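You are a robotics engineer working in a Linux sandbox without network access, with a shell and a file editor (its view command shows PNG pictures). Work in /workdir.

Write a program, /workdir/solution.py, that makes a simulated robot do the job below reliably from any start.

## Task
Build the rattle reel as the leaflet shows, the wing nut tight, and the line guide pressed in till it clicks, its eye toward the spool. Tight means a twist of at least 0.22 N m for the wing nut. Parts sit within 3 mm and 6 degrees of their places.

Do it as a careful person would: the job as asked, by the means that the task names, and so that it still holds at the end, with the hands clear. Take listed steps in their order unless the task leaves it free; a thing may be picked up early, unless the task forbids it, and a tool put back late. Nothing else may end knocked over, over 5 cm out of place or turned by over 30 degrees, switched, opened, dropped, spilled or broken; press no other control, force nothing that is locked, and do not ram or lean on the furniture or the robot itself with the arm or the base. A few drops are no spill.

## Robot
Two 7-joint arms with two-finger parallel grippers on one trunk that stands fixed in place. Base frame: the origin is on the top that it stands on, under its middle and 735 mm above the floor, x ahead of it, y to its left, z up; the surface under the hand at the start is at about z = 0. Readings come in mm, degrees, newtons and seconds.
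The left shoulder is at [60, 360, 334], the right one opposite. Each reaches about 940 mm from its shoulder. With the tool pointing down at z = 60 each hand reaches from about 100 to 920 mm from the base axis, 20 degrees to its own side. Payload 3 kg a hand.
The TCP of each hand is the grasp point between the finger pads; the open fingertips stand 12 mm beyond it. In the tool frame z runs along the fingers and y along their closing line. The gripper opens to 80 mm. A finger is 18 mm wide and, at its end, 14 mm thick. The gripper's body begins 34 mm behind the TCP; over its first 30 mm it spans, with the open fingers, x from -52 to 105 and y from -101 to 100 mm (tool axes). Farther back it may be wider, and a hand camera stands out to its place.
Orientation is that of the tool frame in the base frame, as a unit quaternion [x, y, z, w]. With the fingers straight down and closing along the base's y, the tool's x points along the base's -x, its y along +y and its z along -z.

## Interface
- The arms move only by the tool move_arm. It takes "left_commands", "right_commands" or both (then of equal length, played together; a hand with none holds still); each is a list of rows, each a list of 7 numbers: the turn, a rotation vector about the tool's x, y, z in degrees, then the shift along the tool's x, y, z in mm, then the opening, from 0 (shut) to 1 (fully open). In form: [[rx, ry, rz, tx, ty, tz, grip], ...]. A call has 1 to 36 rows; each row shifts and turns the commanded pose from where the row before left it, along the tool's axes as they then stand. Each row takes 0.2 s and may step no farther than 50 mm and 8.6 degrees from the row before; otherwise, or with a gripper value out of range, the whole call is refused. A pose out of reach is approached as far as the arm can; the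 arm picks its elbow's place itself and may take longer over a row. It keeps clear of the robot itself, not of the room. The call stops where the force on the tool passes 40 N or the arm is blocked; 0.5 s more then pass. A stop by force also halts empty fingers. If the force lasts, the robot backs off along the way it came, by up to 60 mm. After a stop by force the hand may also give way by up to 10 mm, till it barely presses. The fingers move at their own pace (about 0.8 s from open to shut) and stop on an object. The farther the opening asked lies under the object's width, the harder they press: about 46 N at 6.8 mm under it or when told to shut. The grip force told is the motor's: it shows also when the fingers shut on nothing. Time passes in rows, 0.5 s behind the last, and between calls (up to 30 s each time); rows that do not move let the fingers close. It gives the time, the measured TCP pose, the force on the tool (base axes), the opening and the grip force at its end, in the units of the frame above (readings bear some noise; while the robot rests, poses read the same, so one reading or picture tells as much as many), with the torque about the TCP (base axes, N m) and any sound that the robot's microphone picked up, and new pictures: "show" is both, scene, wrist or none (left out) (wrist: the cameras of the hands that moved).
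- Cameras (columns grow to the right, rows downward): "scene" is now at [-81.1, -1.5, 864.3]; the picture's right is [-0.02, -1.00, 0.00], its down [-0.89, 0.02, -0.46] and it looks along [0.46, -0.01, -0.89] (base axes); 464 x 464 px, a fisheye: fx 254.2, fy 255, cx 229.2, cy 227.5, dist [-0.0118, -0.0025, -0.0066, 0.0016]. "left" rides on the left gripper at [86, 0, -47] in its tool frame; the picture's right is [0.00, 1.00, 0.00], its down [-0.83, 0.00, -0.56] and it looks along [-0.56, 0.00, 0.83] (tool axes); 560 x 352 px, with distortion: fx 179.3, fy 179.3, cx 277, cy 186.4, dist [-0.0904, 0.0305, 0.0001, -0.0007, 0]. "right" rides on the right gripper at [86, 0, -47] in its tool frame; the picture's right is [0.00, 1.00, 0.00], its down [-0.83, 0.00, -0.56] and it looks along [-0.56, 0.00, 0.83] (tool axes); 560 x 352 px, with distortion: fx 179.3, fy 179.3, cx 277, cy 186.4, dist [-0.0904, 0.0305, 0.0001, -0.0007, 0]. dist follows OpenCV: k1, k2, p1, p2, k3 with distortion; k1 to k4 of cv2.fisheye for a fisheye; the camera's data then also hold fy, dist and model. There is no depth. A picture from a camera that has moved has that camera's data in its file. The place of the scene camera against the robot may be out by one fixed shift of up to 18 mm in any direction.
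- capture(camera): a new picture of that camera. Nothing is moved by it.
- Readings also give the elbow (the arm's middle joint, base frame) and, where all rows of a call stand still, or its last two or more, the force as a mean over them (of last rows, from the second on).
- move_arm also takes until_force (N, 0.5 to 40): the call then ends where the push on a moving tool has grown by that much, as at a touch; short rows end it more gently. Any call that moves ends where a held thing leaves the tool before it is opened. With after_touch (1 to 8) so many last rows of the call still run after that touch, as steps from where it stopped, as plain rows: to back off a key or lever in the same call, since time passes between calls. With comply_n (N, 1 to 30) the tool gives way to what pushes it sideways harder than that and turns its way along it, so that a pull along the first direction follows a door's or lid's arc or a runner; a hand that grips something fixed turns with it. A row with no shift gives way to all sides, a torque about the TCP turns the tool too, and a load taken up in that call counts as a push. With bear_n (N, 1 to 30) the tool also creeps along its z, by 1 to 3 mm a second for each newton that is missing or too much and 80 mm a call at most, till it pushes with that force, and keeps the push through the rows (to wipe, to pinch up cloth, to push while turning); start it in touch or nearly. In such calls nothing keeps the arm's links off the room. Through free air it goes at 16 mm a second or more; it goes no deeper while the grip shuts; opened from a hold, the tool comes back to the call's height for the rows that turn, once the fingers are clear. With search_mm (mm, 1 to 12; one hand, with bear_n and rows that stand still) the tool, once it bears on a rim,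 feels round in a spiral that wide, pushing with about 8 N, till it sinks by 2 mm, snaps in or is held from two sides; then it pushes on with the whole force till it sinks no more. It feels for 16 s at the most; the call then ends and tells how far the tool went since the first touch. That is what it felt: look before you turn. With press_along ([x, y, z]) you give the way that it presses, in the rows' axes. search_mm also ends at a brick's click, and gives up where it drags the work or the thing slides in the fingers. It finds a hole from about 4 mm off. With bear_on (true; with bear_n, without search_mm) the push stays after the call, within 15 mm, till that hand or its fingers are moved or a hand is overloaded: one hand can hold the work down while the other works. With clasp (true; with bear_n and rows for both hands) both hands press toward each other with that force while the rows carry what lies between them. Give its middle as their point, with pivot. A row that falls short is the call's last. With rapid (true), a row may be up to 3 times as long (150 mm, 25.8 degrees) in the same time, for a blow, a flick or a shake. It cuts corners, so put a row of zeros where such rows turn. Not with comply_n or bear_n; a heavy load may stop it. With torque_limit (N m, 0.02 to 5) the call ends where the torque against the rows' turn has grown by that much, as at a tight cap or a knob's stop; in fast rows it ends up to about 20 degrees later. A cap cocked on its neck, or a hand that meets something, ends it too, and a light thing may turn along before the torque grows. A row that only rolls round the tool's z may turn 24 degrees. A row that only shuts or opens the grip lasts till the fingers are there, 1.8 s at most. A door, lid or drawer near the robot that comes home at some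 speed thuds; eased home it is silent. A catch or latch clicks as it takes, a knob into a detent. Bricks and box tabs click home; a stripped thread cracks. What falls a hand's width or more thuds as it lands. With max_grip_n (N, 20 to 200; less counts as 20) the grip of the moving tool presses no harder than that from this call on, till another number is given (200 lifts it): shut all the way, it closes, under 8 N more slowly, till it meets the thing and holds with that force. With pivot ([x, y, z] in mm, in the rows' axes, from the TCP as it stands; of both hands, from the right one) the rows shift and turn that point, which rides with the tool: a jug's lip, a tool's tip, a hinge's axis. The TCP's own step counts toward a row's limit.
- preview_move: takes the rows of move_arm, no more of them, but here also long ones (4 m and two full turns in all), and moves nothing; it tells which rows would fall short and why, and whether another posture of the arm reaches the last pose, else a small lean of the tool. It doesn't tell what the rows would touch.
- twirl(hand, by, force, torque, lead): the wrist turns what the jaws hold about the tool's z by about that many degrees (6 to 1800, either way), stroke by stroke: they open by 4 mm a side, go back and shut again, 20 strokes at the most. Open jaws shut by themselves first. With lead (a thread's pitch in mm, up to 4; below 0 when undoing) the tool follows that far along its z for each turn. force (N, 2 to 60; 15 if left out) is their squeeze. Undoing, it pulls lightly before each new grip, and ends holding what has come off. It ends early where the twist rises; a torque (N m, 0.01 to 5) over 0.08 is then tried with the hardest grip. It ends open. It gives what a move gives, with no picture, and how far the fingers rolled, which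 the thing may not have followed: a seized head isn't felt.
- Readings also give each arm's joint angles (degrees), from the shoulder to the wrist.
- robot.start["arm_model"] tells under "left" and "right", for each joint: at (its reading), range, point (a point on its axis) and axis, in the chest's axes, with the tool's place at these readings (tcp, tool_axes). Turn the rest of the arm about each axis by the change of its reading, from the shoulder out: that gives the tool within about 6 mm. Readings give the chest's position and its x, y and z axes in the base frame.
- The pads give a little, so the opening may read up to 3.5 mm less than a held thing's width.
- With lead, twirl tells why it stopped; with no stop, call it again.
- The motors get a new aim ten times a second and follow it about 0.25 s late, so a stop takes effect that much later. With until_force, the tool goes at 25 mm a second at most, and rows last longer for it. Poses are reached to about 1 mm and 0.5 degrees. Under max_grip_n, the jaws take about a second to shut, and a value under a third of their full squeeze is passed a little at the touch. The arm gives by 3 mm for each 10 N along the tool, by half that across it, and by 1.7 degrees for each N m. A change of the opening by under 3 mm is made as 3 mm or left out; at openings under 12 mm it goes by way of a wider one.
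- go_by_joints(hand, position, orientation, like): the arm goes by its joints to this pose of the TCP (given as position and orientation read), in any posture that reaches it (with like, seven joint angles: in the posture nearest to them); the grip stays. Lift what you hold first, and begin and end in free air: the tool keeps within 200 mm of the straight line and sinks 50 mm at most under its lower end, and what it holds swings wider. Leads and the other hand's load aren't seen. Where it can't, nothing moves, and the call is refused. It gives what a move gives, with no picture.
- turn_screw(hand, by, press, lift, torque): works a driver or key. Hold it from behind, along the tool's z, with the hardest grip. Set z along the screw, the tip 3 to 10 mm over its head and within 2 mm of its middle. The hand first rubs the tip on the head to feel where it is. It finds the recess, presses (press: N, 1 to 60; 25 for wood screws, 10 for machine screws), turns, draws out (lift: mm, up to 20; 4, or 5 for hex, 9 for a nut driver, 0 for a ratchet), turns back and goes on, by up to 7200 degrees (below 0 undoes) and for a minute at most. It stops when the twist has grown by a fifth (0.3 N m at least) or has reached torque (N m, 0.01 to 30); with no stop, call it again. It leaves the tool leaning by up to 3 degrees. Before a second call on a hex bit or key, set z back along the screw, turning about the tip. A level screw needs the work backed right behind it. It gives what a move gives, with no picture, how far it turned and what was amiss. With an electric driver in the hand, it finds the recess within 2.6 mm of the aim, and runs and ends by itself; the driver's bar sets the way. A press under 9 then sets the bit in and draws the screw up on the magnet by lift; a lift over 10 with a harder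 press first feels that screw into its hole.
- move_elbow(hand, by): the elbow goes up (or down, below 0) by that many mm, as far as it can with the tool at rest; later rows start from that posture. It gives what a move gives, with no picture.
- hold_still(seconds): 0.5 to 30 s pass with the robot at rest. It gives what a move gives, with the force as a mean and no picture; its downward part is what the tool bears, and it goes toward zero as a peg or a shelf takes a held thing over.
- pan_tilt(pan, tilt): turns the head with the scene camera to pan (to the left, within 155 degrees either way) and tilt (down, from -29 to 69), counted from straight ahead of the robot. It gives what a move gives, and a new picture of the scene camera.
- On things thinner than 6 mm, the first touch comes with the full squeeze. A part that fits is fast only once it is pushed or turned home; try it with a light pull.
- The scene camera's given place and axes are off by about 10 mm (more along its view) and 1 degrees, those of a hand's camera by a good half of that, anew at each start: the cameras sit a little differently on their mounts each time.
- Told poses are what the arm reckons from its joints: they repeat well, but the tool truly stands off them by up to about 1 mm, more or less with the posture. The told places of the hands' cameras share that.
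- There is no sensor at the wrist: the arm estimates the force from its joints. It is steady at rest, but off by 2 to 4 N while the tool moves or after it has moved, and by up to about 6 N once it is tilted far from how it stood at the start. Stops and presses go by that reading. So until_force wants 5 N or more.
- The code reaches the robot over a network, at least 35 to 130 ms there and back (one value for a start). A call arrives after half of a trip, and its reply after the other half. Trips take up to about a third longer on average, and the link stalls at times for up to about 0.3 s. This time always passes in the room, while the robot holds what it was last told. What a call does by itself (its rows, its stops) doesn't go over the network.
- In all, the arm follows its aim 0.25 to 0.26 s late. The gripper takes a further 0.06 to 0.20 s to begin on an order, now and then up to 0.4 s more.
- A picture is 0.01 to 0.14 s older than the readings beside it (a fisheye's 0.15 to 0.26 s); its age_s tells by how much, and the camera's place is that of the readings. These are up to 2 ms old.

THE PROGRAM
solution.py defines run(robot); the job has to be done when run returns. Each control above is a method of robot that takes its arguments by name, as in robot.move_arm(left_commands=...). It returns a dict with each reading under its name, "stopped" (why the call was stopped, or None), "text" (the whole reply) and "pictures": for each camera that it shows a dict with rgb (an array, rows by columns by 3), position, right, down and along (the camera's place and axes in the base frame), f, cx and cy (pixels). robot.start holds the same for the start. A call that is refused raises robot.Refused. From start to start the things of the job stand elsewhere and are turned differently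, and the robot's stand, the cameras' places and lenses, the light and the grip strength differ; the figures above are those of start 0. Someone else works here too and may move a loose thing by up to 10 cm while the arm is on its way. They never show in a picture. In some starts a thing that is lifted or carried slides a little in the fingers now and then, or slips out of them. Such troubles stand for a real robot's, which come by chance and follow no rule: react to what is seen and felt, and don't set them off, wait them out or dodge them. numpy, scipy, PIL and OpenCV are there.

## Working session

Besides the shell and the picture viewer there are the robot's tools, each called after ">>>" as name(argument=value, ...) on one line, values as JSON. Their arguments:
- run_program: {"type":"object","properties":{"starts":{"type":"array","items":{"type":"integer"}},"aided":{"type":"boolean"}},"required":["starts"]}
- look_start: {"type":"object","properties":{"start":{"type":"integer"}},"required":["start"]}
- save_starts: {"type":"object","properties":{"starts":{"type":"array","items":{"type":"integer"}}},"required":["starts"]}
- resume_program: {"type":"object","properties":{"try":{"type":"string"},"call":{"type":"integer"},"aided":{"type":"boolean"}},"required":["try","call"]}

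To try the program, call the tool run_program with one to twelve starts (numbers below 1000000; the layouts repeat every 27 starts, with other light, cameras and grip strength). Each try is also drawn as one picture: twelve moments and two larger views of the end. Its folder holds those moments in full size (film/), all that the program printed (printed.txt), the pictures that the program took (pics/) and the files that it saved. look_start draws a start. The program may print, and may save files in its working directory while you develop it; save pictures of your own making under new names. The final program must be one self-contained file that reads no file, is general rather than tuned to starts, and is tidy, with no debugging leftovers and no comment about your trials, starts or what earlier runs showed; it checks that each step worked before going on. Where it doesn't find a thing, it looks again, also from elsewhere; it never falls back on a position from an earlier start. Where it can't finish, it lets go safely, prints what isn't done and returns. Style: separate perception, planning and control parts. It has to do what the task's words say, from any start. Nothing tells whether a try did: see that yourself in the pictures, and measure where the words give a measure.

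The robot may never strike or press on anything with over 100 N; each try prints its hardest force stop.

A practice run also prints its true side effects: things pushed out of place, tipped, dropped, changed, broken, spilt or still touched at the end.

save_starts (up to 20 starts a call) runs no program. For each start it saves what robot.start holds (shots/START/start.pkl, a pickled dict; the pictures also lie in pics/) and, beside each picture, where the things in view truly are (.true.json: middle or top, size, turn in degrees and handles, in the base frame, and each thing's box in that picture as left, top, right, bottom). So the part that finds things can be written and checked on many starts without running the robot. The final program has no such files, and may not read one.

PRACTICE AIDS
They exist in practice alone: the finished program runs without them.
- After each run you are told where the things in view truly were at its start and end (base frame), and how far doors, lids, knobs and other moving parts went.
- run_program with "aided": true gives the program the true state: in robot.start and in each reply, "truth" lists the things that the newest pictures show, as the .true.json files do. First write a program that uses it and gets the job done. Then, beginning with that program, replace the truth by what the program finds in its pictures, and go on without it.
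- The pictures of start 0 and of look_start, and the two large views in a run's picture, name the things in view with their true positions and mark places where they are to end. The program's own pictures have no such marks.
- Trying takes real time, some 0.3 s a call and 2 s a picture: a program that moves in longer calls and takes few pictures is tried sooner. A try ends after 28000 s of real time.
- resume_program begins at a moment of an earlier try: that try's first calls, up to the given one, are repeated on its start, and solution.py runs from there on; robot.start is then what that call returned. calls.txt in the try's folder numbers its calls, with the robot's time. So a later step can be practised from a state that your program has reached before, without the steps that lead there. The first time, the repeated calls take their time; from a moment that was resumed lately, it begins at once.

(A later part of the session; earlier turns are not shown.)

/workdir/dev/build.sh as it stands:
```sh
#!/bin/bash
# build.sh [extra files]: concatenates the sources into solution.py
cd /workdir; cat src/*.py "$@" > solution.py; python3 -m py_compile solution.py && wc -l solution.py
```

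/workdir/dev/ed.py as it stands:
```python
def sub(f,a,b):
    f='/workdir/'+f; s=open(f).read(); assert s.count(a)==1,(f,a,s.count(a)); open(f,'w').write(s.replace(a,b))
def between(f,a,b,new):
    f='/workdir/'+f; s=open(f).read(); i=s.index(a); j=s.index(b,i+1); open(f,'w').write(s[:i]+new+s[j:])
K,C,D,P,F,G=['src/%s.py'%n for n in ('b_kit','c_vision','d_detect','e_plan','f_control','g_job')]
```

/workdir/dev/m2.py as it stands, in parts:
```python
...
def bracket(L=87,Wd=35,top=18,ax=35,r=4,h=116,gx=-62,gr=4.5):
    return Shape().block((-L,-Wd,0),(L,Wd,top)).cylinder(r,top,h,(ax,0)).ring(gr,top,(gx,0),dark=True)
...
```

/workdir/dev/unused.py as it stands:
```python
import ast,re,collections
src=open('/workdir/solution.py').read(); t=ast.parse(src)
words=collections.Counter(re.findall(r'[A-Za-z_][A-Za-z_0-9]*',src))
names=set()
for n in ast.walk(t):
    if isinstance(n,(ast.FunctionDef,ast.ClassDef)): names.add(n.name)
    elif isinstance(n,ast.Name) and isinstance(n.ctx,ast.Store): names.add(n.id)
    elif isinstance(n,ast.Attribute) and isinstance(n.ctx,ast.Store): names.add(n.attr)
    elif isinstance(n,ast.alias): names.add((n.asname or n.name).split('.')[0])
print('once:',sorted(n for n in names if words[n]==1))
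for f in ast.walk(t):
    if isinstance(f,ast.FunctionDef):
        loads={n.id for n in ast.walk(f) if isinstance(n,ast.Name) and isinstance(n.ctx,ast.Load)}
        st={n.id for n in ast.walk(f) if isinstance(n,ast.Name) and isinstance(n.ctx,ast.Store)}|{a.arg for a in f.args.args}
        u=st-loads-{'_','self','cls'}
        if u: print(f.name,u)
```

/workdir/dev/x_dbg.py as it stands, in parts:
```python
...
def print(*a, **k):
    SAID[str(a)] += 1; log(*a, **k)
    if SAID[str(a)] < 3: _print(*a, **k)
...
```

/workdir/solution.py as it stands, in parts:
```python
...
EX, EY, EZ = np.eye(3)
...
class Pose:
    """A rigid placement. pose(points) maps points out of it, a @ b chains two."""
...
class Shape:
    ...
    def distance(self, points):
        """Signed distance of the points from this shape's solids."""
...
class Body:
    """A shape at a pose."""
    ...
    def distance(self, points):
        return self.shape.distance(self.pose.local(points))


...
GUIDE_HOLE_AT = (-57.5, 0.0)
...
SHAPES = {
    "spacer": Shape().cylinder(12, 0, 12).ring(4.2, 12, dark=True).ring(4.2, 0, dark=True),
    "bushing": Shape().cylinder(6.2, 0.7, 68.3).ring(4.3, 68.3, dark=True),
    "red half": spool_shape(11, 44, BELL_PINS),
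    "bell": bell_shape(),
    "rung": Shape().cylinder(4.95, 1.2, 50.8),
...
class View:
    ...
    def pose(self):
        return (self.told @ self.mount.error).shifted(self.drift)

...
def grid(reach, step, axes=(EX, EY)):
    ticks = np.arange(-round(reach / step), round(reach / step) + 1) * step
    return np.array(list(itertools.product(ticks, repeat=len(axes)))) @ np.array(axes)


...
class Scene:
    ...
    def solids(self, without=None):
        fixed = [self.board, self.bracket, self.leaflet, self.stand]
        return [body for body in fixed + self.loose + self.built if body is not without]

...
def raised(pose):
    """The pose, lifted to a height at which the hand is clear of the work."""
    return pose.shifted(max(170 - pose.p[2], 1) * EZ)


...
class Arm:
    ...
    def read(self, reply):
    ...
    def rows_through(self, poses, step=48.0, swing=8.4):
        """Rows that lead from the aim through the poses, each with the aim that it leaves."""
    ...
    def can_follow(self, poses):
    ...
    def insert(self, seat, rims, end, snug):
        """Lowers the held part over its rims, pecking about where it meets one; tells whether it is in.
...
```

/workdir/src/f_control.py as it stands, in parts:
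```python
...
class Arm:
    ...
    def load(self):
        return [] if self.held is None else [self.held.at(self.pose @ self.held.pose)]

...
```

```bash
cd /workdir; diff -r dev/src_bak11 src; tail -30 runs/080_start378/log.txt | cut -c1-250
```

```text
diff -r dev/src_bak11/d_detect.py src/d_detect.py
192c192
<         yield [resting(shape, place, turn(EZ, yaw) @ LYING[name]) for yaw in range(0, 180, 8)], (3, 3, 1.5, 4, 4, 10)
---
>         yield [resting(shape, place, turn(EZ, yaw) @ LYING[name]) for yaw in range(0, 180, 8)], (3, 3, 0.4, 2, 2, 10)
200c200
<     """Whether a rod can stay so: it cuts through nothing, and if it leans, it has a rest or stands in a hole."""
---
>     """Whether a rod can stay so: it cuts through nothing fixed, and if it leans, it has a rest or stands in a hole."""
203c203
<     gaps = np.min([body.distance(axis) for body in scene.solids()], 0)
---
>     gaps = {body: body.distance(axis) for body in scene.solids()}
205,206c205,208
<     propped = in_hole or gaps[6:].min() < 10 or not 8 < rod.pose.tilt < 80
<     return propped and gaps[4 * in_hole:].min() > 1.0 and rod.lowest > -3 and scene.stand.distance(axis).min() > 20
---
>     propped = in_hole or min(gap[6:].min() for gap in gaps.values()) < 10 or not 8 < rod.pose.tilt < 80
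>     least = np.where(np.arange(len(axis)) < 4, -np.inf if in_hole else 1.0, rod.shape.corners[:, 0].max() - 2.5)
>     cuts = any((gap < least).any() for body, gap in gaps.items() if body not in scene.loose)
>     return propped and not cuts and rod.lowest > -3 and gaps[scene.stand].min() > 20
359c361
<         return any(recognise(views, other, part.middle, self)[0] > agreement
---
>         return any(recognise(views, other, part.middle, self)[0] - self.doubt(part) > agreement
368c370
<         places = list(colour_peaks(views, name, self, frame, half, count + 3))
---
>         places = [*colour_peaks(views, name, self, frame, half, count + 3), *[near] * (near is not None)]
diff -r dev/src_bak11/e_plan.py src/e_plan.py
197,198c197,206
<     """Clear ways from the start to high above the table that begin with a step to one side; the shortest first."""
<     for reach, rise, heading in itertools.product((40, 120, 250), (120, 60, 30, 0), range(0, 360, 45)):
---
>     """Clear ways from the start to high above the table: the hand swings round and rights itself, or steps to one side."""
>     rises, shares = (120, 60, 30, 0), np.linspace(0, 1, 12)
>     for rise, swing in itertools.product(rises, (0, 45, -45, 90, -90)):
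>         swinging = [start.shifted(rise * EZ).turned(turn(EZ, share * swing)) for share in shares]
>         lean = Rotation.from_matrix(turn_between(swinging[-1].axis, -EZ)).as_rotvec()
>         righting = [swinging[-1].turned(R) for R in Rotation.from_rotvec(np.outer(shares, lean)).as_matrix()]
>         lacks = relief.rise(np.array([pose(cloud) for pose in swinging + righting]), 0)
>         if lacks.max() < max(lacks[0], 0) + 0.5:
>             yield [swinging[0], righting[0], righting[-1], righting[-1].shifted(max(300 - righting[-1].p[2], 0) * EZ)]
>     for reach, rise, heading in itertools.product((40, 120, 250), rises, range(0, 360, 45)):
541c549,552
<     """Arms, openings, and poses from and to which a finger pushes the part into the open; the best first."""
---
>     """Arms, openings, and poses from and to which a finger pushes the part into the open; the best first.
> 
>     A leaning finger meets a low part with its lower corner.
>     """
550c561,562
<             tool = Pose(floor + EZ - R @ [0, aside, FINGERTIP] + 9 * abs(R[2, 0]) * EZ, R)
---
>             corner = -np.sign(R[2, 0]) * max(9 - reach / (abs(R[2, 0]) + 1e-6), 0) * R[:, 0] * [1, 1, 0]
>             tool = Pose(floor + EZ - R @ [0, aside, FINGERTIP] + 9 * abs(R[2, 0]) * EZ - corner, R)
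diff -r dev/src_bak11/g_job.py src/g_job.py
333c333,334
<         if np.isinf(cost) or not arm.can_follow([place.shifted(fall * EZ)]):
---
>         strain = arm.chain.postures([place.shifted(fall * EZ), place.shifted(70 * EZ)])[1].max()
>         if np.isinf(cost + strain) or not arm.can_follow([place.shifted(fall * EZ)]):
  follow False [ 237.9 -156.4  136.5] [ -12.1 -156.4  136.5] [ 0.8 -0.1 -0.6]
  follow False [ 237.9 -156.4  106.5] [237.9  93.6 106.5] [ 0.8 -0.1 -0.6]
  UNWIND right False
FAIL at 16 call 1177    raise Stuck(f"the {arm.hand} arm can't get out of the way") <run_path>.Stuck: the right arm can't get out of the way 
Traceback (most recent call last):
  File "solution.py", line 2751, in run
    B.withdraw(); print('END call', robot.n, 't %.0f' % robot.last['time'], 'short', robot.short, len(B.undone()))
    ~~~~~~~~~~^^
  File "solution.py", line 2595, in withdraw
    self.rig.park(arm)
    ~~~~~~~~~~~~~^^^^^
  File "solution.py", line 2090, in park
    raise Stuck(f"the {arm.hand} arm can't get out of the way")
<run_path>.Stuck: the right arm can't get out of the way

time: 1624.7
left_position: [421.5, 262.8, 429.6]
left_orientation: [0.13, 0.992, 0.002, -0.007]
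left_wrist_force: [0.8, 1.2, 1.1]
left_wrist_torque: [-0.29, 0.31, -0.03]
left_width: 49.5
left_grasp_force: 0.0
left_joint angles: [15.0, -33.1, 0.1, 136.1, -0.1, 77.8, 0.2]
left_elbow: [-40.0, 386.9, 644.1]
right_position: [238.4, -156.8, 78.1]
right_orientation: [0.894, -0.056, 0.443, 0.028]
right_wrist_force: [0.9, 0.8, -2.0]
right_wrist_torque: [-0.27, 0.27, -0.05]
right_width: 20.4
right_grasp_
```

```bash
cd /workdir; grep -n "def escapes" -A32 src/e_plan.py; grep -n "class Rig" -A150 src/f_control.py
```

```text
196:def escapes(start, cloud, relief):
197-    """Clear ways from the start to high above the table: the hand swings round and rights itself, or steps to one side."""
198-    rises, shares = (120, 60, 30, 0), np.linspace(0, 1, 12)
199-    for rise, swing in itertools.product(rises, (0, 45, -45, 90, -90)):
200-        swinging = [start.shifted(rise * EZ).turned(turn(EZ, share * swing)) for share in shares]
201-        lean = Rotation.from_matrix(turn_between(swinging[-1].axis, -EZ)).as_rotvec()
202-        righting = [swinging[-1].turned(R) for R in Rotation.from_rotvec(np.outer(shares, lean)).as_matrix()]
203-        lacks = relief.rise(np.array([pose(cloud) for pose in swinging + righting]), 0)
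204-        if lacks.max() < max(lacks[0], 0) + 0.5:
205-            yield [swinging[0], righting[0], righting[-1], righting[-1].shifted(max(300 - righting[-1].p[2], 0) * EZ)]
206-    for reach, rise, heading in itertools.product((40, 120, 250), rises, range(0, 360, 45)):
207-        lifted = start.shifted(rise * EZ)
208-        if relief.rise(lifted(cloud) + np.linspace(0, reach, 30)[:, None, None] * toward(heading), 2).max() < -3:
209-            aside = lifted.shifted(reach * toward(heading))
210-            yield [lifted, aside, aside.shifted(max(300 - aside.p[2], 0) * EZ)]
211-
212-
213-# ======================================================================================
214-# Planning: grips
215-# ======================================================================================
216-
217-class Hold(NamedTuple):
218-    """Where a part is pinched to be fitted."""
219-
220-    width: float            # between the pads
221-    height: float           # of the pinch on the part's axis
222-    depth: float            # of the pinch along the fingers, from the TCP
223-    first: float = 0.0      # a heading of the tool, in the part's frame, that it can be pinched from
224-    period: int = 15        # of these headings
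225-    shallow: float = 2.0    # by how much the pinch may be nearer to the fingertips
226-    lean: float = 0.0       # the best one; below 0 the camera looks down on the part and sees how it is turned
227-
228-
282:class Rig:
283-    """Both arms, moved round the things of the scene; one is parked while the other works."""
284-
285-    # Joint angles clear of the board: to set off from, and to wait in. Waiting, the right arm turns its
286-    # shoulder edgewise to the board, which leaves the left hand the most room.
287-    READY = {"left": (15, -33, 0, 136, 0, 78, 0), "right": (-20, -10, 0, 128, 0, 62, 0)}
288-    WAITING = {"left": READY["left"], "right": (40, -22, -125, 100, -20, 85, 0)}
289-    CRUISE = 85.0
290-
291-    def __init__(self, robot, scene):
292-        self.scene = scene
293-        self.arms = {hand: Arm(robot, hand) for hand in HANDS}
294-
295-    def travel(self, arm, goal, then=(), floor=CRUISE):
296-        """Takes the hand to the goal by a clear way, if it can then go on and back up; tells whether it got there."""
297-        for other in self.arms.values():
298-            if other is not arm:
299-                self.park(other)
300-        if arm.parked:
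301-            arm.take_posture(self.READY[arm.hand])
302-        then = [*then, raised(goal)]
303-        if self.drive(arm, goal, then, floor):
304-            return True
305-        cramped = not arm.can_follow([raised(arm.aim)])
306-        return cramped and self.unwind(arm) and self.drive(arm, goal, then, floor)
307-
308-    def ways(self, arm, start, joints, goal, cloud, floor=CRUISE):
309-        hubs = [self.scene.board.pose([x, 0, 0]) for x in (0, 200)] + [arm.chain.shoulder + 430 * EX]
310-        return routes(arm.chain, joints, start, goal, cloud, Relief(self.scene.solids()), floor, hubs)
311-
312-    def drive(self, arm, goal, then, floor):
313-        for way in self.ways(arm, arm.aim, arm.joints, goal, arm.cloud(), floor):
314-            if arm.can_follow(way + list(then)):
315-                arm.parked = False
316-                return arm.move(way[:-1]) and arm.spare_forearm(self.scene.solids()) and arm.move(way[-1:])
317-        return False
318-
319-    def can_take(self, arm, part, grip):
320-        """Whether the arm, which stands over the part, has the reach and the room for this grip."""
321-        pick, fingers = part.pose @ grip.pose, finger_points(grip.width + ROOM_TO_TAKE, grip.width)
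322-        return np.isfinite(room_cost(Relief(self.scene.solids(part)), pick, fingers, 1.5, 0)[0]) and arm.can_follow([pick])
323-
324-    def can_carry(self, arm, pick, above, place):
325-        """Whether the arm, which stands over the pick, can go on from there to the place."""
326-        ways = self.ways(arm, pick, arm.joints, above, arm.cloud(), self.CRUISE + 50)
327-        return any(arm.can_follow([pick, *way, place]) for way in ways)
328-
329-    def look(self, arm, focus):
330-        """A picture from the hand, whose place is put right by the board and the bracket in it."""
331-        view = arm.look()
332-        self.scene.register(view, focus, arm.load())
333-        arm.correct(view.drift)
334-        return view
335-
336-    def unwind(self, arm):
337-        """Gets an arm out of a cramped posture: high up by any way, and from there joint by joint."""
338-        ready = self.READY[arm.hand]
339-        for way in escapes(arm.aim, arm.cloud(), Relief(self.scene.solids())):
340-            if arm.can_follow(way):
341-                return arm.move(way) and (arm.take_posture(ready) or self.drive(arm, arm.chain.pose_at(ready), (), 150.0))
342-        return False
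343-
344-    def park(self, arm):
345-        arm.parked = arm.parked or self.drive(arm, arm.chain.pose_at(self.READY[arm.hand]), (), 150.0) or self.unwind(arm)
346-        if not arm.parked:
347-            raise Stuck(f"the {arm.hand} arm can't get out of the way")
348-        arm.take_posture(self.WAITING[arm.hand])
```

```bash
cd /workdir; python3 -c "
import pickle
d=pickle.load(open('runs/080_start378/data.pkl','rb'))
import collections
for p in d['previews'][:14]: print(str(p)[:600]); print('--')
print(len(d['previews']))
"; grep -n "def withdraw" -A32 src/g_job.py; grep -n "^def run" -A30 src/g_job.py
```

```text
('right', [238.4, -156.8, 78.1], [0.894, -0.056, 0.443, 0.028], [-80.2, -2.5, 152.7, 171.8, -95.6, 50.7, -7.3], [[0.0, 0.0, 0.0, 95.4832125114443, 0.05379200624371499, -72.68392693652723, 0.255], [0.0, 0.0, 0.0, 0.0, 0.0, 0.0, 0.255], [0.029701115126053296, -52.72080529138217, 1.1951835324959691e-15, 0.0, 0.0, 0.0, 0.255], [-5.996409196466785e-16, 6.315921010946948e-15, -3.975693351829398e-16, -1.532627289319901e-14, -2.6820075235983772e-15, -103.49883253921205, 0.255]], 'right hand would fall short: row 1, 2, 3, 4 (row 1: joint 3, 4 at its end (1 is at the shoulder); short by 101.0 mm and 0.0
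--
('right', [238.4, -156.8, 78.1], [0.894, -0.056, 0.443, 0.028], [-80.2, -2.5, 152.7, 171.8, -95.6, 50.7, -7.3], [[0.0, 0.0, 0.0, 95.4832125114443, 0.05379200624371499, -72.68392693652723, 0.255], [35.80620469179162, 0.020172002341394907, -27.256472601197718, 0.0, 0.0, 0.0, 0.255], [0.029701115126053817, -52.72080529138217, 2.1964079041961986e-15, 0.0, 0.0, 0.0, 0.255], [8.90941688344294e-17, 5.506416610194022e-15, -3.6048279214365524e-16, -6.183215265503484e-15, -1.3518042081664972e-14, -103.49883253921203, 0.255]], 'right hand would fall short: row 1, 2, 3, 4 (row 1: joint 3, 4 at its end (1 
--
('right', [238.4, -156.8, 78.1], [0.894, -0.056, 0.443, 0.028], [-80.2, -2.5, 152.7, 171.8, -95.6, 50.7, -7.3], [[0.0, 0.0, 0.0, 95.4832125114443, 0.05379200624371499, -72.68392693652723, 0.255], [-35.80620469179162, -0.020172002341393137, 27.256472601197718, 0.0, 0.0, 0.0, 0.255], [0.02970111512605614, -52.720805291382156, 1.2978202550837146e-14, 0.0, 0.0, 0.0, 0.255], [1.3199621159802315e-15, -7.430257446081842e-15, 5.613033587114128e-16, 2.0360320920222692e-14, -1.3322400718475755e-14, -103.49883253921206, 0.255]], 'right hand would fall short: row 1, 2 (row 1: joint 3, 4 at its end (1 is a
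--
('right', [238.4, -156.8, 78.1], [0.894, -0.056, 0.443, 0.028], [-80.2, -2.5, 152.7, 171.8, -95.6, 50.7, -7.3], [[0.0, 0.0, 0.0, 95.4832125114443, 0.05379200624371499, -72.68392693652723, 0.255], [35.80620469179162, 0.02017200234139344, -27.256472601197718, 0.0, 0.0, 0.0, 0.255], [35.80620469179162, 0.02017200234139344, -27.256472601197718, 0.0, 0.0, 0.0, 0.255], [0.029701115126040175, -52.72080529138217, 1.80462835857036e-14, 0.0, 0.0, 0.0, 0.255], [-9.043250755088543e-16, 2.098088238656086e-15, -4.0933232793099644e-16, -6.183215265503484e-15, -1.023295827997342e-14, -103.49883253921203, 0.25
--
('right', [238.4, -156.8, 78.1], [0.894, -0.056, 0.443, 0.028], [-80.2, -2.5, 152.7, 171.8, -95.6, 50.7, -7.3], [[0.0, 0.0, 0.0, 95.4832125114443, 0.05379200624371499, -72.68392693652723, 0.255], [-35.80620469179162, -0.02017200234139344, 27.25647260119771, 0.0, 0.0, 0.0, 0.255], [-35.80620469179162, -0.02017200234139344, 27.25647260119771, 0.0, 0.0, 0.0, 0.255], [0.029701115126066484, -52.72080529138217, -1.0847345659317285e-15, 0.0, 0.0, 0.0, 0.255], [-1.2775269687377007e-15, -2.5141578360656253e-16, 7.827077536825084e-16, 8.705181707534874e-15, -2.08215466398809e-15, -103.49883253921205, 0.
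--
('right', [238.4, -156.8, 78.1], [0.894, -0.056, 0.443, 0.028], [-80.2, -2.5, 152.7, 171.8, -95.6, 50.7, -7.3], [[0.0, 0.0, 0.0, 47.74160625572214, 0.02689600312185749, -36.34196346826361, 0.255], [0.0, 0.0, 0.0, 0.0, 0.0, 0.0, 0.255], [0.029701115126053296, -52.72080529138217, 1.1951835324959691e-15, 0.0, 0.0, 0.0, 0.255], [-5.996409196466785e-16, 6.315921010946948e-15, -3.975693351829398e-16, -2.4211168993293142e-14, -4.2368120317065774e-15, -163.49883253921203, 0.255]], 'right hand would fall short: row 1, 2, 3, 4 (row 1: joint 3, 4 at its end (1 is at the shoulder); short by 41.0 mm and 0.
--
('right', [238.4, -156.8, 78.1], [0.894, -0.056, 0.443, 0.028], [-80.2, -2.5, 152.7, 171.8, -95.6, 50.7, -7.3], [[0.0, 0.0, 0.0, 47.74160625572214, 0.02689600312185749, -36.34196346826361, 0.255], [35.80620469179162, 0.020172002341394907, -27.256472601197718, 0.0, 0.0, 0.0, 0.255], [0.029701115126053817, -52.72080529138217, 2.1964079041961986e-15, 0.0, 0.0, 0.0, 0.255], [8.90941688344294e-17, 5.506416610194022e-15, -3.6048279214365524e-16, -9.7677283158285e-15, -2.1354676611746343e-14, -163.49883253921203, 0.255]], 'right hand would fall short: row 1, 2, 3, 4 (row 1: joint 3, 4 at its end (1 i
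--
('right', [238.4, -156.8, 78.1], [0.894, -0.056, 0.443, 0.028], [-80.2, -2.5, 152.7, 171.8, -95.6, 50.7, -7.3], [[0.0, 0.0, 0.0, 47.74160625572214, 0.02689600312185749, -36.34196346826361, 0.255], [-35.80620469179162, -0.020172002341393137, 27.256472601197718, 0.0, 0.0, 0.0, 0.255], [0.02970111512605614, -52.720805291382156, 1.2978202550837146e-14, 0.0, 0.0, 0.0, 0.255], [1.3199621159802315e-15, -7.430257446081842e-15, 5.613033587114128e-16, 3.216353864976117e-14, -2.104561868623111e-14, -163.49883253921206, 0.255]], 'right hand would fall short: row 1, 2, 3, 4 (row 1: joint 3, 4 at its end (1
--
('right', [238.4, -156.8, 78.1], [0.894, -0.056, 0.443, 0.028], [-80.2, -2.5, 152.7, 171.8, -95.6, 50.7, -7.3], [[0.0, 0.0, 0.0, 47.74160625572214, 0.02689600312185749, -36.34196346826361, 0.255], [35.80620469179162, 0.02017200234139344, -27.256472601197718, 0.0, 0.0, 0.0, 0.255], [35.80620469179162, 0.02017200234139344, -27.256472601197718, 0.0, 0.0, 0.0, 0.255], [0.029701115126040175, -52.72080529138217, 1.80462835857036e-14, 0.0, 0.0, 0.0, 0.255], [-9.043250755088543e-16, 2.098088238656086e-15, -4.0933232793099644e-16, -9.7677283158285e-15, -1.6165174921796804e-14, -163.49883253921203, 0.25
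--
('right', [238.4, -156.8, 78.1], [0.894, -0.056, 0.443, 0.028], [-80.2, -2.5, 152.7, 171.8, -95.6, 50.7, -7.3], [[0.0, 0.0, 0.0, 47.74160625572214, 0.02689600312185749, -36.34196346826361, 0.255], [-35.80620469179162, -0.02017200234139344, 27.25647260119771, 0.0, 0.0, 0.0, 0.255], [-35.80620469179162, -0.02017200234139344, 27.25647260119771, 0.0, 0.0, 0.0, 0.255], [0.029701115126066484, -52.72080529138217, -1.0847345659317285e-15, 0.0, 0.0, 0.0, 0.255], [-1.2775269687377007e-15, -2.5141578360656253e-16, 7.827077536825084e-16, 1.3751720780854443e-14, -3.289214461420627e-15, -163.49883253921203,
--
('right', [238.4, -156.8, 78.1], [0.894, -0.056, 0.443, 0.028], [-80.2, -2.5, 152.7, 171.8, -95.6, 50.7, -7.3], [[0.0, 0.0, 0.0, 23.870803127861073, 0.013448001560928749, -18.17098173413181, 0.255], [0.0, 0.0, 0.0, 0.0, 0.0, 0.0, 0.255], [0.029701115126053296, -52.72080529138217, 1.1951835324959691e-15, 0.0, 0.0, 0.0, 0.255], [-5.996409196466785e-16, 6.315921010946948e-15, -3.975693351829398e-16, -2.865361704334021e-14, -5.014214285760678e-15, -193.49883253921203, 0.255]], 'right hand would fall short: row 1, 2, 3, 4 (row 1: joint 3, 4 at its end (1 is at the shoulder); short by 11.0 mm and 0.
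--
('right', [238.4, -156.8, 78.1], [0.894, -0.056, 0.443, 0.028], [-80.2, -2.5, 152.7, 171.8, -95.6, 50.7, -7.3], [[0.0, 0.0, 0.0, 23.870803127861073, 0.013448001560928749, -18.17098173413181, 0.255], [35.80620469179162, 0.020172002341394907, -27.256472601197718, 0.0, 0.0, 0.0, 0.255], [0.029701115126053817, -52.72080529138217, 2.1964079041961986e-15, 0.0, 0.0, 0.0, 0.255], [8.90941688344294e-17, 5.506416610194022e-15, -3.6048279214365524e-16, -1.1559984840991006e-14, -2.5272993876787026e-14, -193.498832539212, 0.255]], 'right hand would fall short: row 1, 2, 3, 4 (row 1: joint 3, 4 at its end (
--
('right', [238.4, -156.8, 78.1], [0.894, -0.056, 0.443, 0.028], [-80.2, -2.5, 152.7, 171.8, -95.6, 50.7, -7.3], [[0.0, 0.0, 0.0, 23.870803127861073, 0.013448001560928749, -18.17098173413181, 0.255], [-35.80620469179162, -0.020172002341393137, 27.256472601197718, 0.0, 0.0, 0.0, 0.255], [0.02970111512605614, -52.720805291382156, 1.2978202550837146e-14, 0.0, 0.0, 0.0, 0.255], [1.3199621159802315e-15, -7.430257446081842e-15, 5.613033587114128e-16, 3.806514751453041e-14, -2.4907227670108787e-14, -193.49883253921206, 0.255]], 'right hand would fall short: row 1, 3, 4 (row 1: joint 3, 4 at its end (1
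--
('right', [238.4, -156.8, 78.1], [0.894, -0.056, 0.443, 0.028], [-80.2, -2.5, 152.7, 171.8, -95.6, 50.7, -7.3], [[0.0, 0.0, 0.0, 23.870803127861073, 0.013448001560928749, -18.17098173413181, 0.255], [-35.80620469179162, -0.02017200234139344, 27.25647260119771, 0.0, 0.0, 0.0, 0.255], [-35.80620469179162, -0.02017200234139344, 27.25647260119771, 0.0, 0.0, 0.0, 0.255], [0.029701115126066484, -52.72080529138217, -1.0847345659317285e-15, 0.0, 0.0, 0.0, 0.255], [-1.2775269687377007e-15, -2.5141578360656253e-16, 7.827077536825084e-16, 1.6274990317514227e-14, -3.892744360136895e-15, -193.4988325392120
--
63
496:    def withdraw(self):
497-        """Sets down what is still in a hand, right below it, and takes the hands out of the way."""
498-        for arm in self.arms:
499-            if arm.held:
500-                arm.lower(arm.aim.shifted(-arm.load()[0].lowest * EZ))
501-                arm.let_go()
502-                arm.rise(40)
503-        for arm in sorted(self.arms, key=lambda arm: arm.parked):
504-            self.rig.park(arm)
505-
506-    def undone(self):
507-        return ([f"the {step.name} isn't fitted" for step in self.steps_left()] +
508-                ["the wing nut isn't tight"] * (not self.tight) + ["the guide hasn't clicked"] * (not self.clicked))
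509-
510-
511-def locate_board(robot):
512-    """The board's pose from the head's camera, which looks about if need be."""
513-    picture = robot.start["pictures"]["scene"]
514-    for pan, tilt in ((-30, 60), (30, 60), (0, 45), (-70, 55), (70, 55), (0, 65)):
515-        if pose := find_board(View(picture, Mount())):
516-            return pose
517-        picture = robot.pan_tilt(pan=pan, tilt=tilt)["pictures"]["scene"]
518-    return None
519-
520-
521-def run(robot):
522-    board_pose = locate_board(robot)
523-    if board_pose is None:
524-        print("Not done: the parts board is nowhere to be seen, and nothing is built.")
525-        return
526-    builder = Builder(robot, board_pose)
527-    for work in (builder.build, builder.withdraw):
528-        try:
521:def run(robot):
522-    board_pose = locate_board(robot)
523-    if board_pose is None:
524-        print("Not done: the parts board is nowhere to be seen, and nothing is built.")
525-        return
526-    builder = Builder(robot, board_pose)
527-    for work in (builder.build, builder.withdraw):
528-        try:
529-            work()
530-        except (Stuck, robot.Refused) as trouble:
531-            print(f"Stopping: {trouble}.")
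532-    undone = builder.undone()
533-    print(f"Not done: {'; '.join(undone)}." if undone else "The reel is built.")
```

```bash
cd /workdir; cat dev/x_e.py; cat dev/resume.py | head -60; grep -n "class Arm" -A275 src/f_control.py | sed -n 1,150p
```

```text
def experiment(B):
    sc = B.scene; arm = B.rig.arms['right']
    sc.loose = []; sc.built.append(Body(SHAPES['guide'], sc.bracket.pose @ Pose([*GUIDE_HOLE_AT, 10]), 'guide'))
    arm.opening = arm.width; arm.parked = False; B.rig.arms['left'].parked = True; B.clicked = True
    print(arm.pose.p, arm.joints)
    hook(Arm, 'can_follow', lambda a, r, b, poses: log('  follow', r, poses[0].p, poses[1].p if len(poses) > 1 else '', poses[-1].axis))
import pickle,sys,glob,zlib,base64,os
r=sorted(glob.glob('/workdir/runs/'+sys.argv[1]+'*'))[0]; k=sys.argv[2]; k=int(k) if k.isdigit() else k
n,S=pickle.load(open(r+'/data.pkl','rb'))['states'][k]
open('/workdir/dev/_resume.py','w').write('RESUME=%r\nBASE=%d\n'%(base64.b64encode(zlib.compress(pickle.dumps((k,S)))),n))
os.system('/workdir/dev/build.sh dev/rec.py dev/x_dbg.py dev/_resume.py '+' '.join(sys.argv[3:]))
print(os.path.basename(r),'call',n)
19:class Arm:
20-    """One arm: its readings, the pose that it was last told, and its camera."""
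21-
22-    TIGHT = 0.55  # N m as read; the reading may be 0.2 over the true twist
23-
24-    def __init__(self, robot, hand):
25-        self.robot, self.hand = robot, hand
26-        self.mount, self.chain = Mount(), Chain(robot.start, hand)
27-        self.held, self.grip, self.parked, self.clicked = None, None, False, False
28-        self.offset = np.zeros(3)
29-        self.read(robot.start)
30-        self.aim = self.pose
31-        self.opening = FULL_OPENING if self.width > 75 else self.width
32-
33-    def read(self, reply):
34-        def reading(name):
35-            return np.array(reply[f"{self.hand}_{name}"], float)
36-
37-        self.reply = reply
38-        self.pose = Pose(reading("position") + self.offset, Rotation.from_quat(reading("orientation")).as_matrix())
39-        self.width = float(reading("width"))
40-        self.force, self.torque = reading("wrist_force"), reading("wrist_torque")
41-        self.joints = reading("joint angles")
42-        self.clicked |= any(sound in str(reply.get("heard")) for sound in ("click", "snap"))
43-
44-    def rows_through(self, poses, step=48.0, swing=8.4):
45-        """Rows that lead from the aim through the poses, each with the aim that it leaves."""
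46-        rows, start = [], self.aim
47-        for goal in poses:
48-            spin = Rotation.from_matrix(start.R.T @ goal.R).as_rotvec(degrees=True)
49-            count = int(max(np.linalg.norm(goal.p - start.p) / step, np.linalg.norm(spin) / swing)) + 1
50-            shift, R = (goal.p - start.p) / count, Rotation.from_rotvec(spin / count, degrees=True).as_matrix()
51-            for _ in range(count):
52-                row = [*(spin / count), *(shift @ start.R), self.opening / FULL_OPENING]
53-                start = Pose(start.p + shift, start.R @ R)
54-                rows.append(([float(x) for x in row], start))
55-        return rows
56-
57-    def send(self, rows, **options):
58-        self.read(self.robot.move_arm(**{f"{self.hand}_commands": rows}, **options))
59-        return not self.reply["stopped"] and "out of reach" not in self.reply["text"]
60-
61-    def move(self, poses, step=48.0, swing=8.4, **options):
62-        """Goes through the poses; tells whether the arm got to the end."""
63-        rows = self.rows_through(poses, step, swing)
64-        for first in range(0, len(rows), 36):
65-            chunk = rows[first:first + 36]
66-            before, self.aim = self.aim, chunk[-1][1]
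67-            if not self.send([row for row, _ in chunk], **options):
68-                self.resume_from_stop(before)
69-                return False
70-            self.follow_reading()
71-        return True
72-
73-    def resume_from_stop(self, before):
74-        if "row's line" in (self.reply["stopped"] or "") and np.allclose(before.R, self.aim.R, atol=1e-3):
75-            way = unit(self.aim.p - before.p)
76-            self.aim = self.aim.shifted(way * (way @ (self.pose.p - self.aim.p)))
77-            if np.linalg.norm(self.aim.p - self.pose.p) < 2.0:
78-                return
79-        self.aim = self.pose
80-
81-    def follow_reading(self):
82-        """Draws the reckoned aim toward the reading: in free air the arm keeps that close to it."""
83-        spin = Rotation.from_matrix(self.pose.R @ self.aim.R.T).as_rotvec()
84-        gap = self.pose.p - self.aim.p
85-        if np.linalg.norm(self.force) < 6.0:
86-            self.aim = Pose(self.pose.p - np.clip(0.7 * gap, -0.45, 0.45),
87-                            Rotation.from_rotvec(0.25 * spin).as_matrix() @ self.aim.R)
88-
89-    def can_follow(self, poses):
90-        stride = len(poses) // 16 + 1
91-        poses = poses[:2] + poses[2:-3:stride] + poses[2:][-3:]
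92-        rows = [row for row, _ in self.rows_through(poses, step=600.0, swing=90.0)]
93-        try:
94-            return "fall short" not in self.robot.preview_move(**{f"{self.hand}_commands": rows})["text"]
95-        except self.robot.Refused:
96-            return False
97-
98-    def take_posture(self, joints):
99-        """Goes to about these joint angles, through free air; tells whether it got there."""
100-        if np.abs(self.joints - joints).max() < 15:
101-            return True
102-        goal = self.chain.pose_at(joints)
103-        try:
104-            self.read(self.robot.go_by_joints(hand=self.hand, position=goal.p.tolist(), like=list(joints),
105-                                              orientation=Rotation.from_matrix(goal.R).as_quat().tolist()))
106-        except self.robot.Refused:
107-            return False
108-        self.aim = self.pose
109-        return not self.reply["stopped"]
110-
111-    def spare_forearm(self, things):
112-        """Lifts an elbow that has sunk, if the forearm would near things as the hand goes down; False on a stop."""
113-        postures = np.vstack([self.chain.postures([self.pose])[0], self.joints])
114-        upright_elbow, elbow = self.chain.forward(postures)[0][:, 3, 2]
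115-        if elbow < upright_elbow - 40 and Relief(things).rise(self.chain.link_points(postures), -1)[1] > -self.pose.p[2]:
116-            self.read(self.robot.move_elbow(hand=self.hand, by=float(upright_elbow - elbow)))
117-            self.aim = self.pose
118-        return not self.reply["stopped"]
119-
120-    def still_row(self):
121-        return [0.0] * 6 + [self.opening / FULL_OPENING]
122-
123-    def set_opening(self, opening, **options):
124-        self.opening = float(np.clip(opening, 0, FULL_OPENING))
125-        self.send([self.still_row()] * 2, **options)
126-
127-    def rise(self, by, step=5.0):
128-        """Goes straight up, slowly at first."""
129-        slow = [self.aim.shifted(k * EZ) for k in (4, 8, 12) if k < by]
130-        return self.move([*slow, self.aim.shifted(by * EZ)], step=step)
131-
132-    def lower(self, goal, rims=(), end=0.0, up=EZ):
133-        """Feels its way down to end mm over the goal, slowest near the rims; gives how far it fell short."""
134-        heights = [max(self.aim.p[2] - goal.p[2], end + 0.1)]
135-        while heights[-1] > end:
136-            near = min(abs(heights[-1] - 1 - rim) for rim in (*rims, 0)) < 4
137-            heights.append(max(heights[-1] - (1.5 if near else 4.5), end))
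138-        self.move([goal.shifted(height * up / up[2]) for height in heights[1:]], until_force=8)
139-        return self.pose.p[2] - goal.p[2] - end
140-
141-    def reach_for(self, part, grip):
142-        """Comes down on the part from right above it, till it is there or touches; False where the arm falls short.
143-
144-        For a pinch by the very fingertips, these feel for the ground.
145-        """
146-        pick, up = part.pose @ grip.pose, way_off(part)
147-        by_the_tips = grip.pose.local(grip.pinch)[2] > FINGERTIP - 1
148-        self.move([pick.shifted((part.highest + 18 - pick.p[2]) * up / up[2])])
149-        return self.lower(pick, end=-3.5 * by_the_tips, up=up) < 2.5 or bool(self.reply["stopped"])
150-
151-    def take(self, part, grip):
152-        """Pinches the part, if the fingers have got round it, and lifts it; tells whether it has it."""
153-        pick, up, self.clicked = part.pose @ grip.pose, way_off(part), False
154-        if self.pose.p[2] < pick.p[2] + 2.5 and self.pinch(part, grip):
155-            self.move([self.aim.shifted(10 * up), self.aim.shifted(10 * up + 16 * EZ)], step=5.0)
156-            return True
157-        self.rise(part.highest + 30 - self.aim.p[2], 10.0)
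158-        return False
159-
160-    def pinch(self, part, grip):
161-        """Shuts the fingers on the part, and opens them again unless they find its width; tells which."""
162-        pose = self.pose.inverse() @ part.pose
163-        self.set_opening(0)
164-        if -4.5 < self.width - grip.width < 3.5 and self.width > 1.0:
165-            self.held = part.at(pose.shifted(-pose(grip.pinch)[1] * EY))
166-            self.grip = grip._replace(width=self.width)
167-            return True
168-        self.set_opening(max(grip.width, self.width) + ROOM_TO_TAKE)
```

```bash
cd /workdir; cat > dev/x_e2.py <<'EOF'
def experiment(B):
    sc = B.scene; arm = B.rig.arms['right']
    sc.loose = []; sc.built.append(Body(SHAPES['guide'], sc.bracket.pose @ Pose([*GUIDE_HOLE_AT, 10]), 'guide'))
    arm.opening = arm.width; arm.parked = False; B.rig.arms['left'].parked = True; B.clicked = True
    print(arm.pose.p, arm.joints, arm.reply['right_elbow'])
    def pv(poses):
        rows = [row for row, _ in arm.rows_through(poses, step=600.0, swing=90.0)]
        print('   ', arm.robot.preview_move(right_commands=rows)['text'][:420])
    pv([raised(arm.aim)])
    for by in (60, 60, 150, -100, -100, -100):
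        try:
            arm.read(arm.robot.move_elbow(hand='right', by=by)); arm.aim = arm.pose
        except arm.robot.Refused as e:
            print('refused', e)
        print(by, arm.pose.p, arm.joints, arm.reply['right_elbow'], arm.reply['stopped'], arm.reply['text'][:120])
        pv([raised(arm.aim)])
        if arm.can_follow([raised(arm.aim)]): break
EOF
python3 dev/resume.py 078_start378 c1069 dev/x_e2.py; sed -i 's/^BASE=.*/BASE=1114/' solution.py; grep -n "experiment" -B3 -A8 dev/x_dbg.py | head -60; grep -n "^def raised" -A5 src/*.py
```

```text
2774 solution.py
078_start378 call 1069
96-    try:
97-        if 'RESUME' in globals():
98-            first, S = pickle.loads(zlib.decompress(base64.b64decode(RESUME))); B = restore(robot, S); MODEL = robot.start; robot.n = BASE
99:            experiment(B) if 'experiment' in globals() else B.assemble()
100-        else:
101-            MODEL = robot.start; B = Builder(robot, locate_board(robot)); B.build()
102-        B.withdraw(); print('END call', robot.n, 't %.0f' % robot.last['time'], 'short', robot.short, len(B.undone()))
103-    except Exception:
104-        print('FAIL at', B and len(B.scene.built), 'call', robot.n, traceback.format_exc()[-120:].replace('\n', ' ')); log(traceback.format_exc()); log(robot.last['text'][:500])
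105-    _flush(); pickle.dump(dict(views=VIEWS, states=STATES, previews=robot.previews), open('data.pkl', 'wb'))
106-hook(Arm, 'take_posture', lambda arm, r, b, j: (r and np.abs(arm.joints - j).max() < 15) or print('  POSTURE', arm.hand, r, b, arm.joints, arm.reply['stopped']), lambda arm, j: arm.joints)
src/e_plan.py:152:def raised(pose):
src/e_plan.py-153-    """The pose, lifted to a height at which the hand is clear of the work."""
src/e_plan.py-154-    return pose.shifted(max(170 - pose.p[2], 1) * EZ)
src/e_plan.py-155-
src/e_plan.py-156-
src/e_plan.py-157-def sweep(chain, start, goal, roll):
```

>>> resume_program(try="078_start378", call=1114)

```text
start 378: the program ran to its end; ended at 1639 s after 82 calls; force stops 0; side effects: none; picture: runs/081_start378/film.png
truly, at the start (base frame, mm): spool spacer middle [93.0, -107.0, 18.0], turned 54.0 degrees; spool bushing middle [377.0, -111.0, 47.0], turned -45.0 degrees; red spool half middle [176.0, -250.0, 31.0], turned -33.0 degrees; cream spool half middle [238.0, 26.0, 24.0], turned -45.0 degrees; reel bell middle [479.0, -337.0, 21.0], turned 136.0 degrees; reel bell middle [469.0, -466.0, 9.0], turned -80.0 degrees; reel bell middle [635.0, -277.0, 9.0], turned -77.0 degrees; spool rung middle [451.0, -249.0, 42.0], turned -45.0 degrees; spool rung middle [487.0, -284.0, 42.0], turned -45.0 degrees; spool rung middle [522.0, -320.0, 42.0], turned -45.0 degrees; spool rung middle [490.0, -210.0, 42.0], turned -45.0 degrees; spool rung middle [525.0, -245.0, 42.0], turned -45.0 degrees; spool rung middle [561.0, -281.0, 42.0], turned -45.0 degrees; drag washer middle [419.0, -153.0, 22.0], turned -45.0 degrees; wing nut middle [497.0, -428.0, 10.0], turned 123.0 degrees; line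 guide middle [430.0, -411.0, 49.0], turned -45.0 degrees
truly, at the end (base frame, mm): red spool half middle [303.0, -215.0, 65.0], turned -46.0 degrees; cream spool half middle [303.0, -215.0, 99.0], turned -169.0 degrees; spool rung middle [315.0, -179.0, 73.0], turned -49.0 degrees; spool rung middle [292.0, -251.0, 73.0], turned -59.0 degrees; spool rung middle [340.0, -207.0, 73.0], turned -142.0 degrees; spool rung middle [266.0, -223.0, 73.0], turned -73.0 degrees; spool rung middle [278.0, -187.0, 73.0], turned -42.0 degrees; drag washer middle [303.0, -215.0, 113.0], turned -98.0 degrees; wing nut middle [304.0, -214.0, 125.0], turned 178.0 degrees; line guide middle [248.0, -158.0, 52.0], turned 133.0 degrees; reel bracket middle [288.0, -198.0, 70.0], turned -45.0 degrees; reel parts board middle [320.0, -168.0, 18.0], turned -45.0 degrees; reel leaflet middle [503.0, 30.0, 133.0], turned -47.0 degrees
429.5] | left_orientation: [0.13, 0.992, 0.002, -0.007] | left_wrist_force: [0.8, 1.3, 1.1] | left_wrist_torque: [-0.28, 0.31, -0.03] | left_width: 49.5 | left_grasp_f
60 [ 237.8 -156.5   76.1] [-80.2  -2.7 152.7 171.8 -95.6  50.7  -7.2] [82.1, -267.0, 646.0] None time: 1626.8
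left_position: [421.5, 262.8, 429.5]
left_orientation: [0.13, 0.992, 0.002, -0.007]
left_wrist_force: [0.8,
    right hand would fall short: row 1 (row 1: the arm would meet the robot's body; short by 90.0 mm and 0.0 degrees; another posture of the arm reaches the last pose)
  REACH 1122 time: 1627.9 | left_position: [421.5, 262.8, 429.6] | left_orientation: [0.13, 0.992, 0.002, -0.007] | left_wrist_force: [0.8, 1.3, 1.1] | left_wrist_torque: [-0.29, 0.29, -0.05] | left_width: 49.5 | left_grasp_f
150 [ 237.8 -156.4   76.1] [-80.2  -2.7 152.7 171.8 -95.6  50.7  -7.2] [82.1, -267.0, 646.0] None time: 1627.9
left_position: [421.5, 262.8, 429.6]
left_orientation: [0.13, 0.992, 0.002, -0.007]
left_wrist_force: [0.8,
  REACH 1125 time: 1629.0 | left_position: [421.5, 262.8, 429.5] | left_orientation: [0.13, 0.992, 0.002, -0.007] | left_wrist_force: [0.8, 1.2, 1.1] | left_wrist_torque: [-0.29, 0.31, -0.04] | left_width: 49.5 | left_grasp_f
-100 [ 237.8 -156.5   76.1] [-80.2  -2.7 152.7 171.8 -95.6  50.7  -7.2] [82.1, -267.0, 646.0] None time: 1629.0
left_position: [421.5, 262.8, 429.5]
left_orientation: [0.13, 0.992, 0.002, -0.007]
left_wrist_force: [0.8,
  REACH 1128 time: 1630.1 | left_position: [421.5, 262.8, 429.5] | left_orientation: [0.13, 0.992, 0.002, -0.007] | left_wrist_force: [0.8, 1.3, 1.2] | left_wrist_torque: [-0.3, 0.31, -0.03] | left_width: 49.5 | left_grasp_fo
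-100 [ 237.8 -156.4   76.1] [-80.2  -2.7 152.7 171.8 -95.6  50.7  -7.2] [82.1, -267.0, 646.0] None time: 1630.1
left_position: [421.5, 262.8, 429.5]
left_orientation: [0.13, 0.992, 0.002, -0.007]
left_wrist_force: [0.8,
  REACH 1131 time: 1631.3 | left_position: [421.5, 262.8, 429.6] | left_orientation: [0.13, 0.992, 0.002, -0.007] | left_wrist_force: [0.8, 1.3, 1.1] | left_wrist_torque: [-0.29, 0.31, -0.04] | left_width: 49.5 | left_grasp_f
-100 [ 237.8 -156.5   76.1] [-80.2  -2.7 152.7 171.8 -95.6  50.7  -7.2] [82.1, -267.0, 646.0] None time: 1631.3
left_position: [421.5, 262.8, 429.6]
left_orientation: [0.13, 0.992, 0.002, -0.007]
left_wrist_force: [0.8,
  UNWIND right False
FAIL at 16 call 1196    raise Stuck(f"the {arm.hand} arm can't get out of the way") <run_path>.Stuck: the right arm can't get out of the way
```

```bash
cd /workdir; python3 - <<'EOF'
import re
old=open('dev/src_bak11/e_plan.py').read(); new=open('src/e_plan.py').read()
a=old.index('def escapes'); b=old.index('# ====',a)
c=new.index('def escapes'); d=new.index('# ====',c)
open('src/e_plan.py','w').write(new[:c]+old[a:b]+new[d:])
EOF
dev/build.sh; python3 dev/unused.py; python3 -c "import solution"; awk 'length>127' solution.py | wc -l; grep -n "print(" solution.py; grep -n "open(\|pickle\|truth" solution.py; rm -rf dev/src_bak12; cp -r src dev/src_bak12; cp solution.py dev/solution_082.py
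```

```text
2616 solution.py
once: ['__call__', '__matmul__', 'run']
1
2247:        print(f"The {part.name} was felt to go in, but can't be seen there.")
2540:            print(f"Trying again: {mishap}.")
2607:        print("Not done: the parts board is nowhere to be seen, and nothing is built.")
2614:            print(f"Stopping: {trouble}.")
2616:    print(f"Not done: {'; '.join(undone)}." if undone else "The reel is built.")
```

```bash
cd /workdir; awk 'length>127 {print FILENAME": "FNR": "$0}' src/*.py; grep -n "def candidates" -A22 src/d_detect.py
```

```text
src/d_detect.py: 186:     if name in ("washer", "wing nut") and any(body.distance(place + 3 * EZ + grid(20, 2)).min() < 0 for body in scene.solids()):
367:    def candidates(self, views, name, count, near=None, reach=130, least=FOUND):
368-        """What looks like a part of this name, anywhere or near a place: (agreement, body), the likeliest first."""
369-        frame, half = (self.board.pose, self.AREA) if near is None else (Pose(near), (reach, reach))
370-        places = [*colour_peaks(views, name, self, frame, half, count + 3), *[near] * (near is not None)]
371-        if name in RODS:
372-            views = [apart_from(view, self.solids()) for view in views]
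373-            places += edge_peaks(views, name, self, frame, half, count + 3)
374-        found = [recognise(views, name, place, self) for place in places]
375-        for at in HOLDERS.get(name, ()):
376-            body = Body(SHAPES[name], self.board.pose @ Pose(at), name)
377-            seeing = nearest_views(views, body.middle + 8 * EZ, self.solids())
378-            found.append((settle(seeing, body, self.solids(), (1, 1, 0.5, 0.7, 0.7, 3)) + 0.1, body))
379-        found, taken = [(agreement - self.doubt(body), body) for agreement, body in found], []
380-        for agreement, body in sorted(found, key=lambda item: -item[0]):
381-            known = self.loose + [other for _, other in taken]
382-            if agreement > least and all(np.linalg.norm(body.middle - other.middle) > 12 for other in known):
383-                taken.append((agreement, body))
384-                if body.pose.tilt < 3.5:
385-                    body.pose = body.pose.turned(turn_between(body.pose.axis, EZ), body.middle)
386-        return taken[:count]
387-
388-    def search(self, views, name, count=1, **where):
389-        """Takes the likeliest candidates into the scene as loose parts, and gives them."""
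```

```bash
cd /workdir; sed -n 176,200p src/d_detect.py; grep -n "def grid" -A6 src/*.py
```

```text
    shape = SHAPES[name]
    foot = shape.corners[shape.corners[:, 2] < 1.5] * [1, 1, 0]
    level = np.median(scene.ground(place + 0.4 * foot))
    slope = np.linalg.lstsq(np.c_[foot[:, :2], np.ones(len(foot))], scene.ground(place + foot), rcond=None)[0]
    place = np.array([*place[:2], level])
    spins = [turn(EZ, yaw) for yaw in range(0, PERIODS.get(name, 1), 6 if "half" in name else 12)]
    yield [resting(shape, place, R) for R in spins], (3, 3, 0.5, 0.7, 0.7, 6)
    if "half" in name and 0.03 < np.hypot(*slope[:2]) < 0.4:
        tipped = turn_between(EZ, unit([-slope[0], -slope[1], 1]))
        yield [Pose([*resting(shape, place, tipped).p[:2], slope[2] + 1], tipped @ R) for R in spins], (4, 4, 3, 5, 5, 6)
    if name in ("washer", "wing nut") and any(body.distance(place + 3 * EZ + grid(20, 2)).min() < 0 for body in scene.solids()):
        yield [resting(shape, place, turn(EZ, yaw) @ turn(EY, 20)) for yaw in range(0, 360, 15)], (3, 3, 2, 8, 8, 8)
    if name == "wing nut":
        yield [resting(shape, place, turn(EZ, yaw) @ turn(EX, 90) @ turn(EZ, roll))
               for yaw in range(0, 360, 15) for roll in (-20, 0, 20)], (3, 3, 0.5, 4, 4, 10)
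    if name in RODS:
        yield [resting(shape, place, turn(EZ, yaw) @ LYING[name]) for yaw in range(0, 180, 8)], (3, 3, 0.4, 2, 2, 10)
        yield [Pose(place + (tilt / 10 - 4) * EZ, turn(EZ, yaw) @ turn(EX, tilt)) for tilt in (10, 20, 34, 48, 62, 76)
               for yaw in range(0, 360, 20 if tilt < 30 else 10)], (3, 3, 3, 6, 6, 6)
    elif name in LYING:
        yield [resting(shape, place, turn(EZ, yaw) @ LYING[name]) for yaw in range(0, 360, 15)], (3, 3, 0.5, 1, 1, 10)


def can_rest(rod, scene):
    """Whether a rod can stay so: it cuts through nothing fixed, and if it leans, it has a rest or stands in a hole."""
src/c_vision.py:255:def grid(reach, step, axes=(EX, EY)):
src/c_vision.py-256-    ticks = np.arange(-round(reach / step), round(reach / step) + 1) * step
src/c_vision.py-257-    return np.array(list(itertools.product(ticks, repeat=len(axes)))) @ np.array(axes)
```

```bash
cd /workdir; python3 - <<'EOF'
import sys; sys.path.insert(0,'dev')
from ed import *
sub(D,'''    if name in ("washer", "wing nut") and any(body.distance(place + 3 * EZ + grid(20, 2)).min() < 0 for body in scene.solids()):
''','''    around = place + 3 * EZ + grid(20, 2)
    if name in ("washer", "wing nut") and any(body.distance(around).min() < 0 for body in scene.solids()):
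''')
EOF
dev/build.sh; python3 dev/unused.py; python3 -c "import solution"; awk 'length>127' solution.py | wc -l; rm -rf dev/src_bak12; cp -r src dev/src_bak12; cp solution.py dev/solution_082.py; python3 -c "print([(s,s%27) for s in range(405,432)])"
```

```text
2617 solution.py
once: ['__call__', '__matmul__', 'run']
0
[(405, 0), (406, 1), (407, 2), (408, 3), (409, 4), (410, 5), (411, 6), (412, 7), (413, 8), (414, 9), (415, 10), (416, 11), (417, 12), (418, 13), (419, 14), (420, 15), (421, 16), (422, 17), (423, 18), (424, 19), (425, 20), (426, 21), (427, 22), (428, 23), (429, 24), (430, 25), (431, 26)]
```

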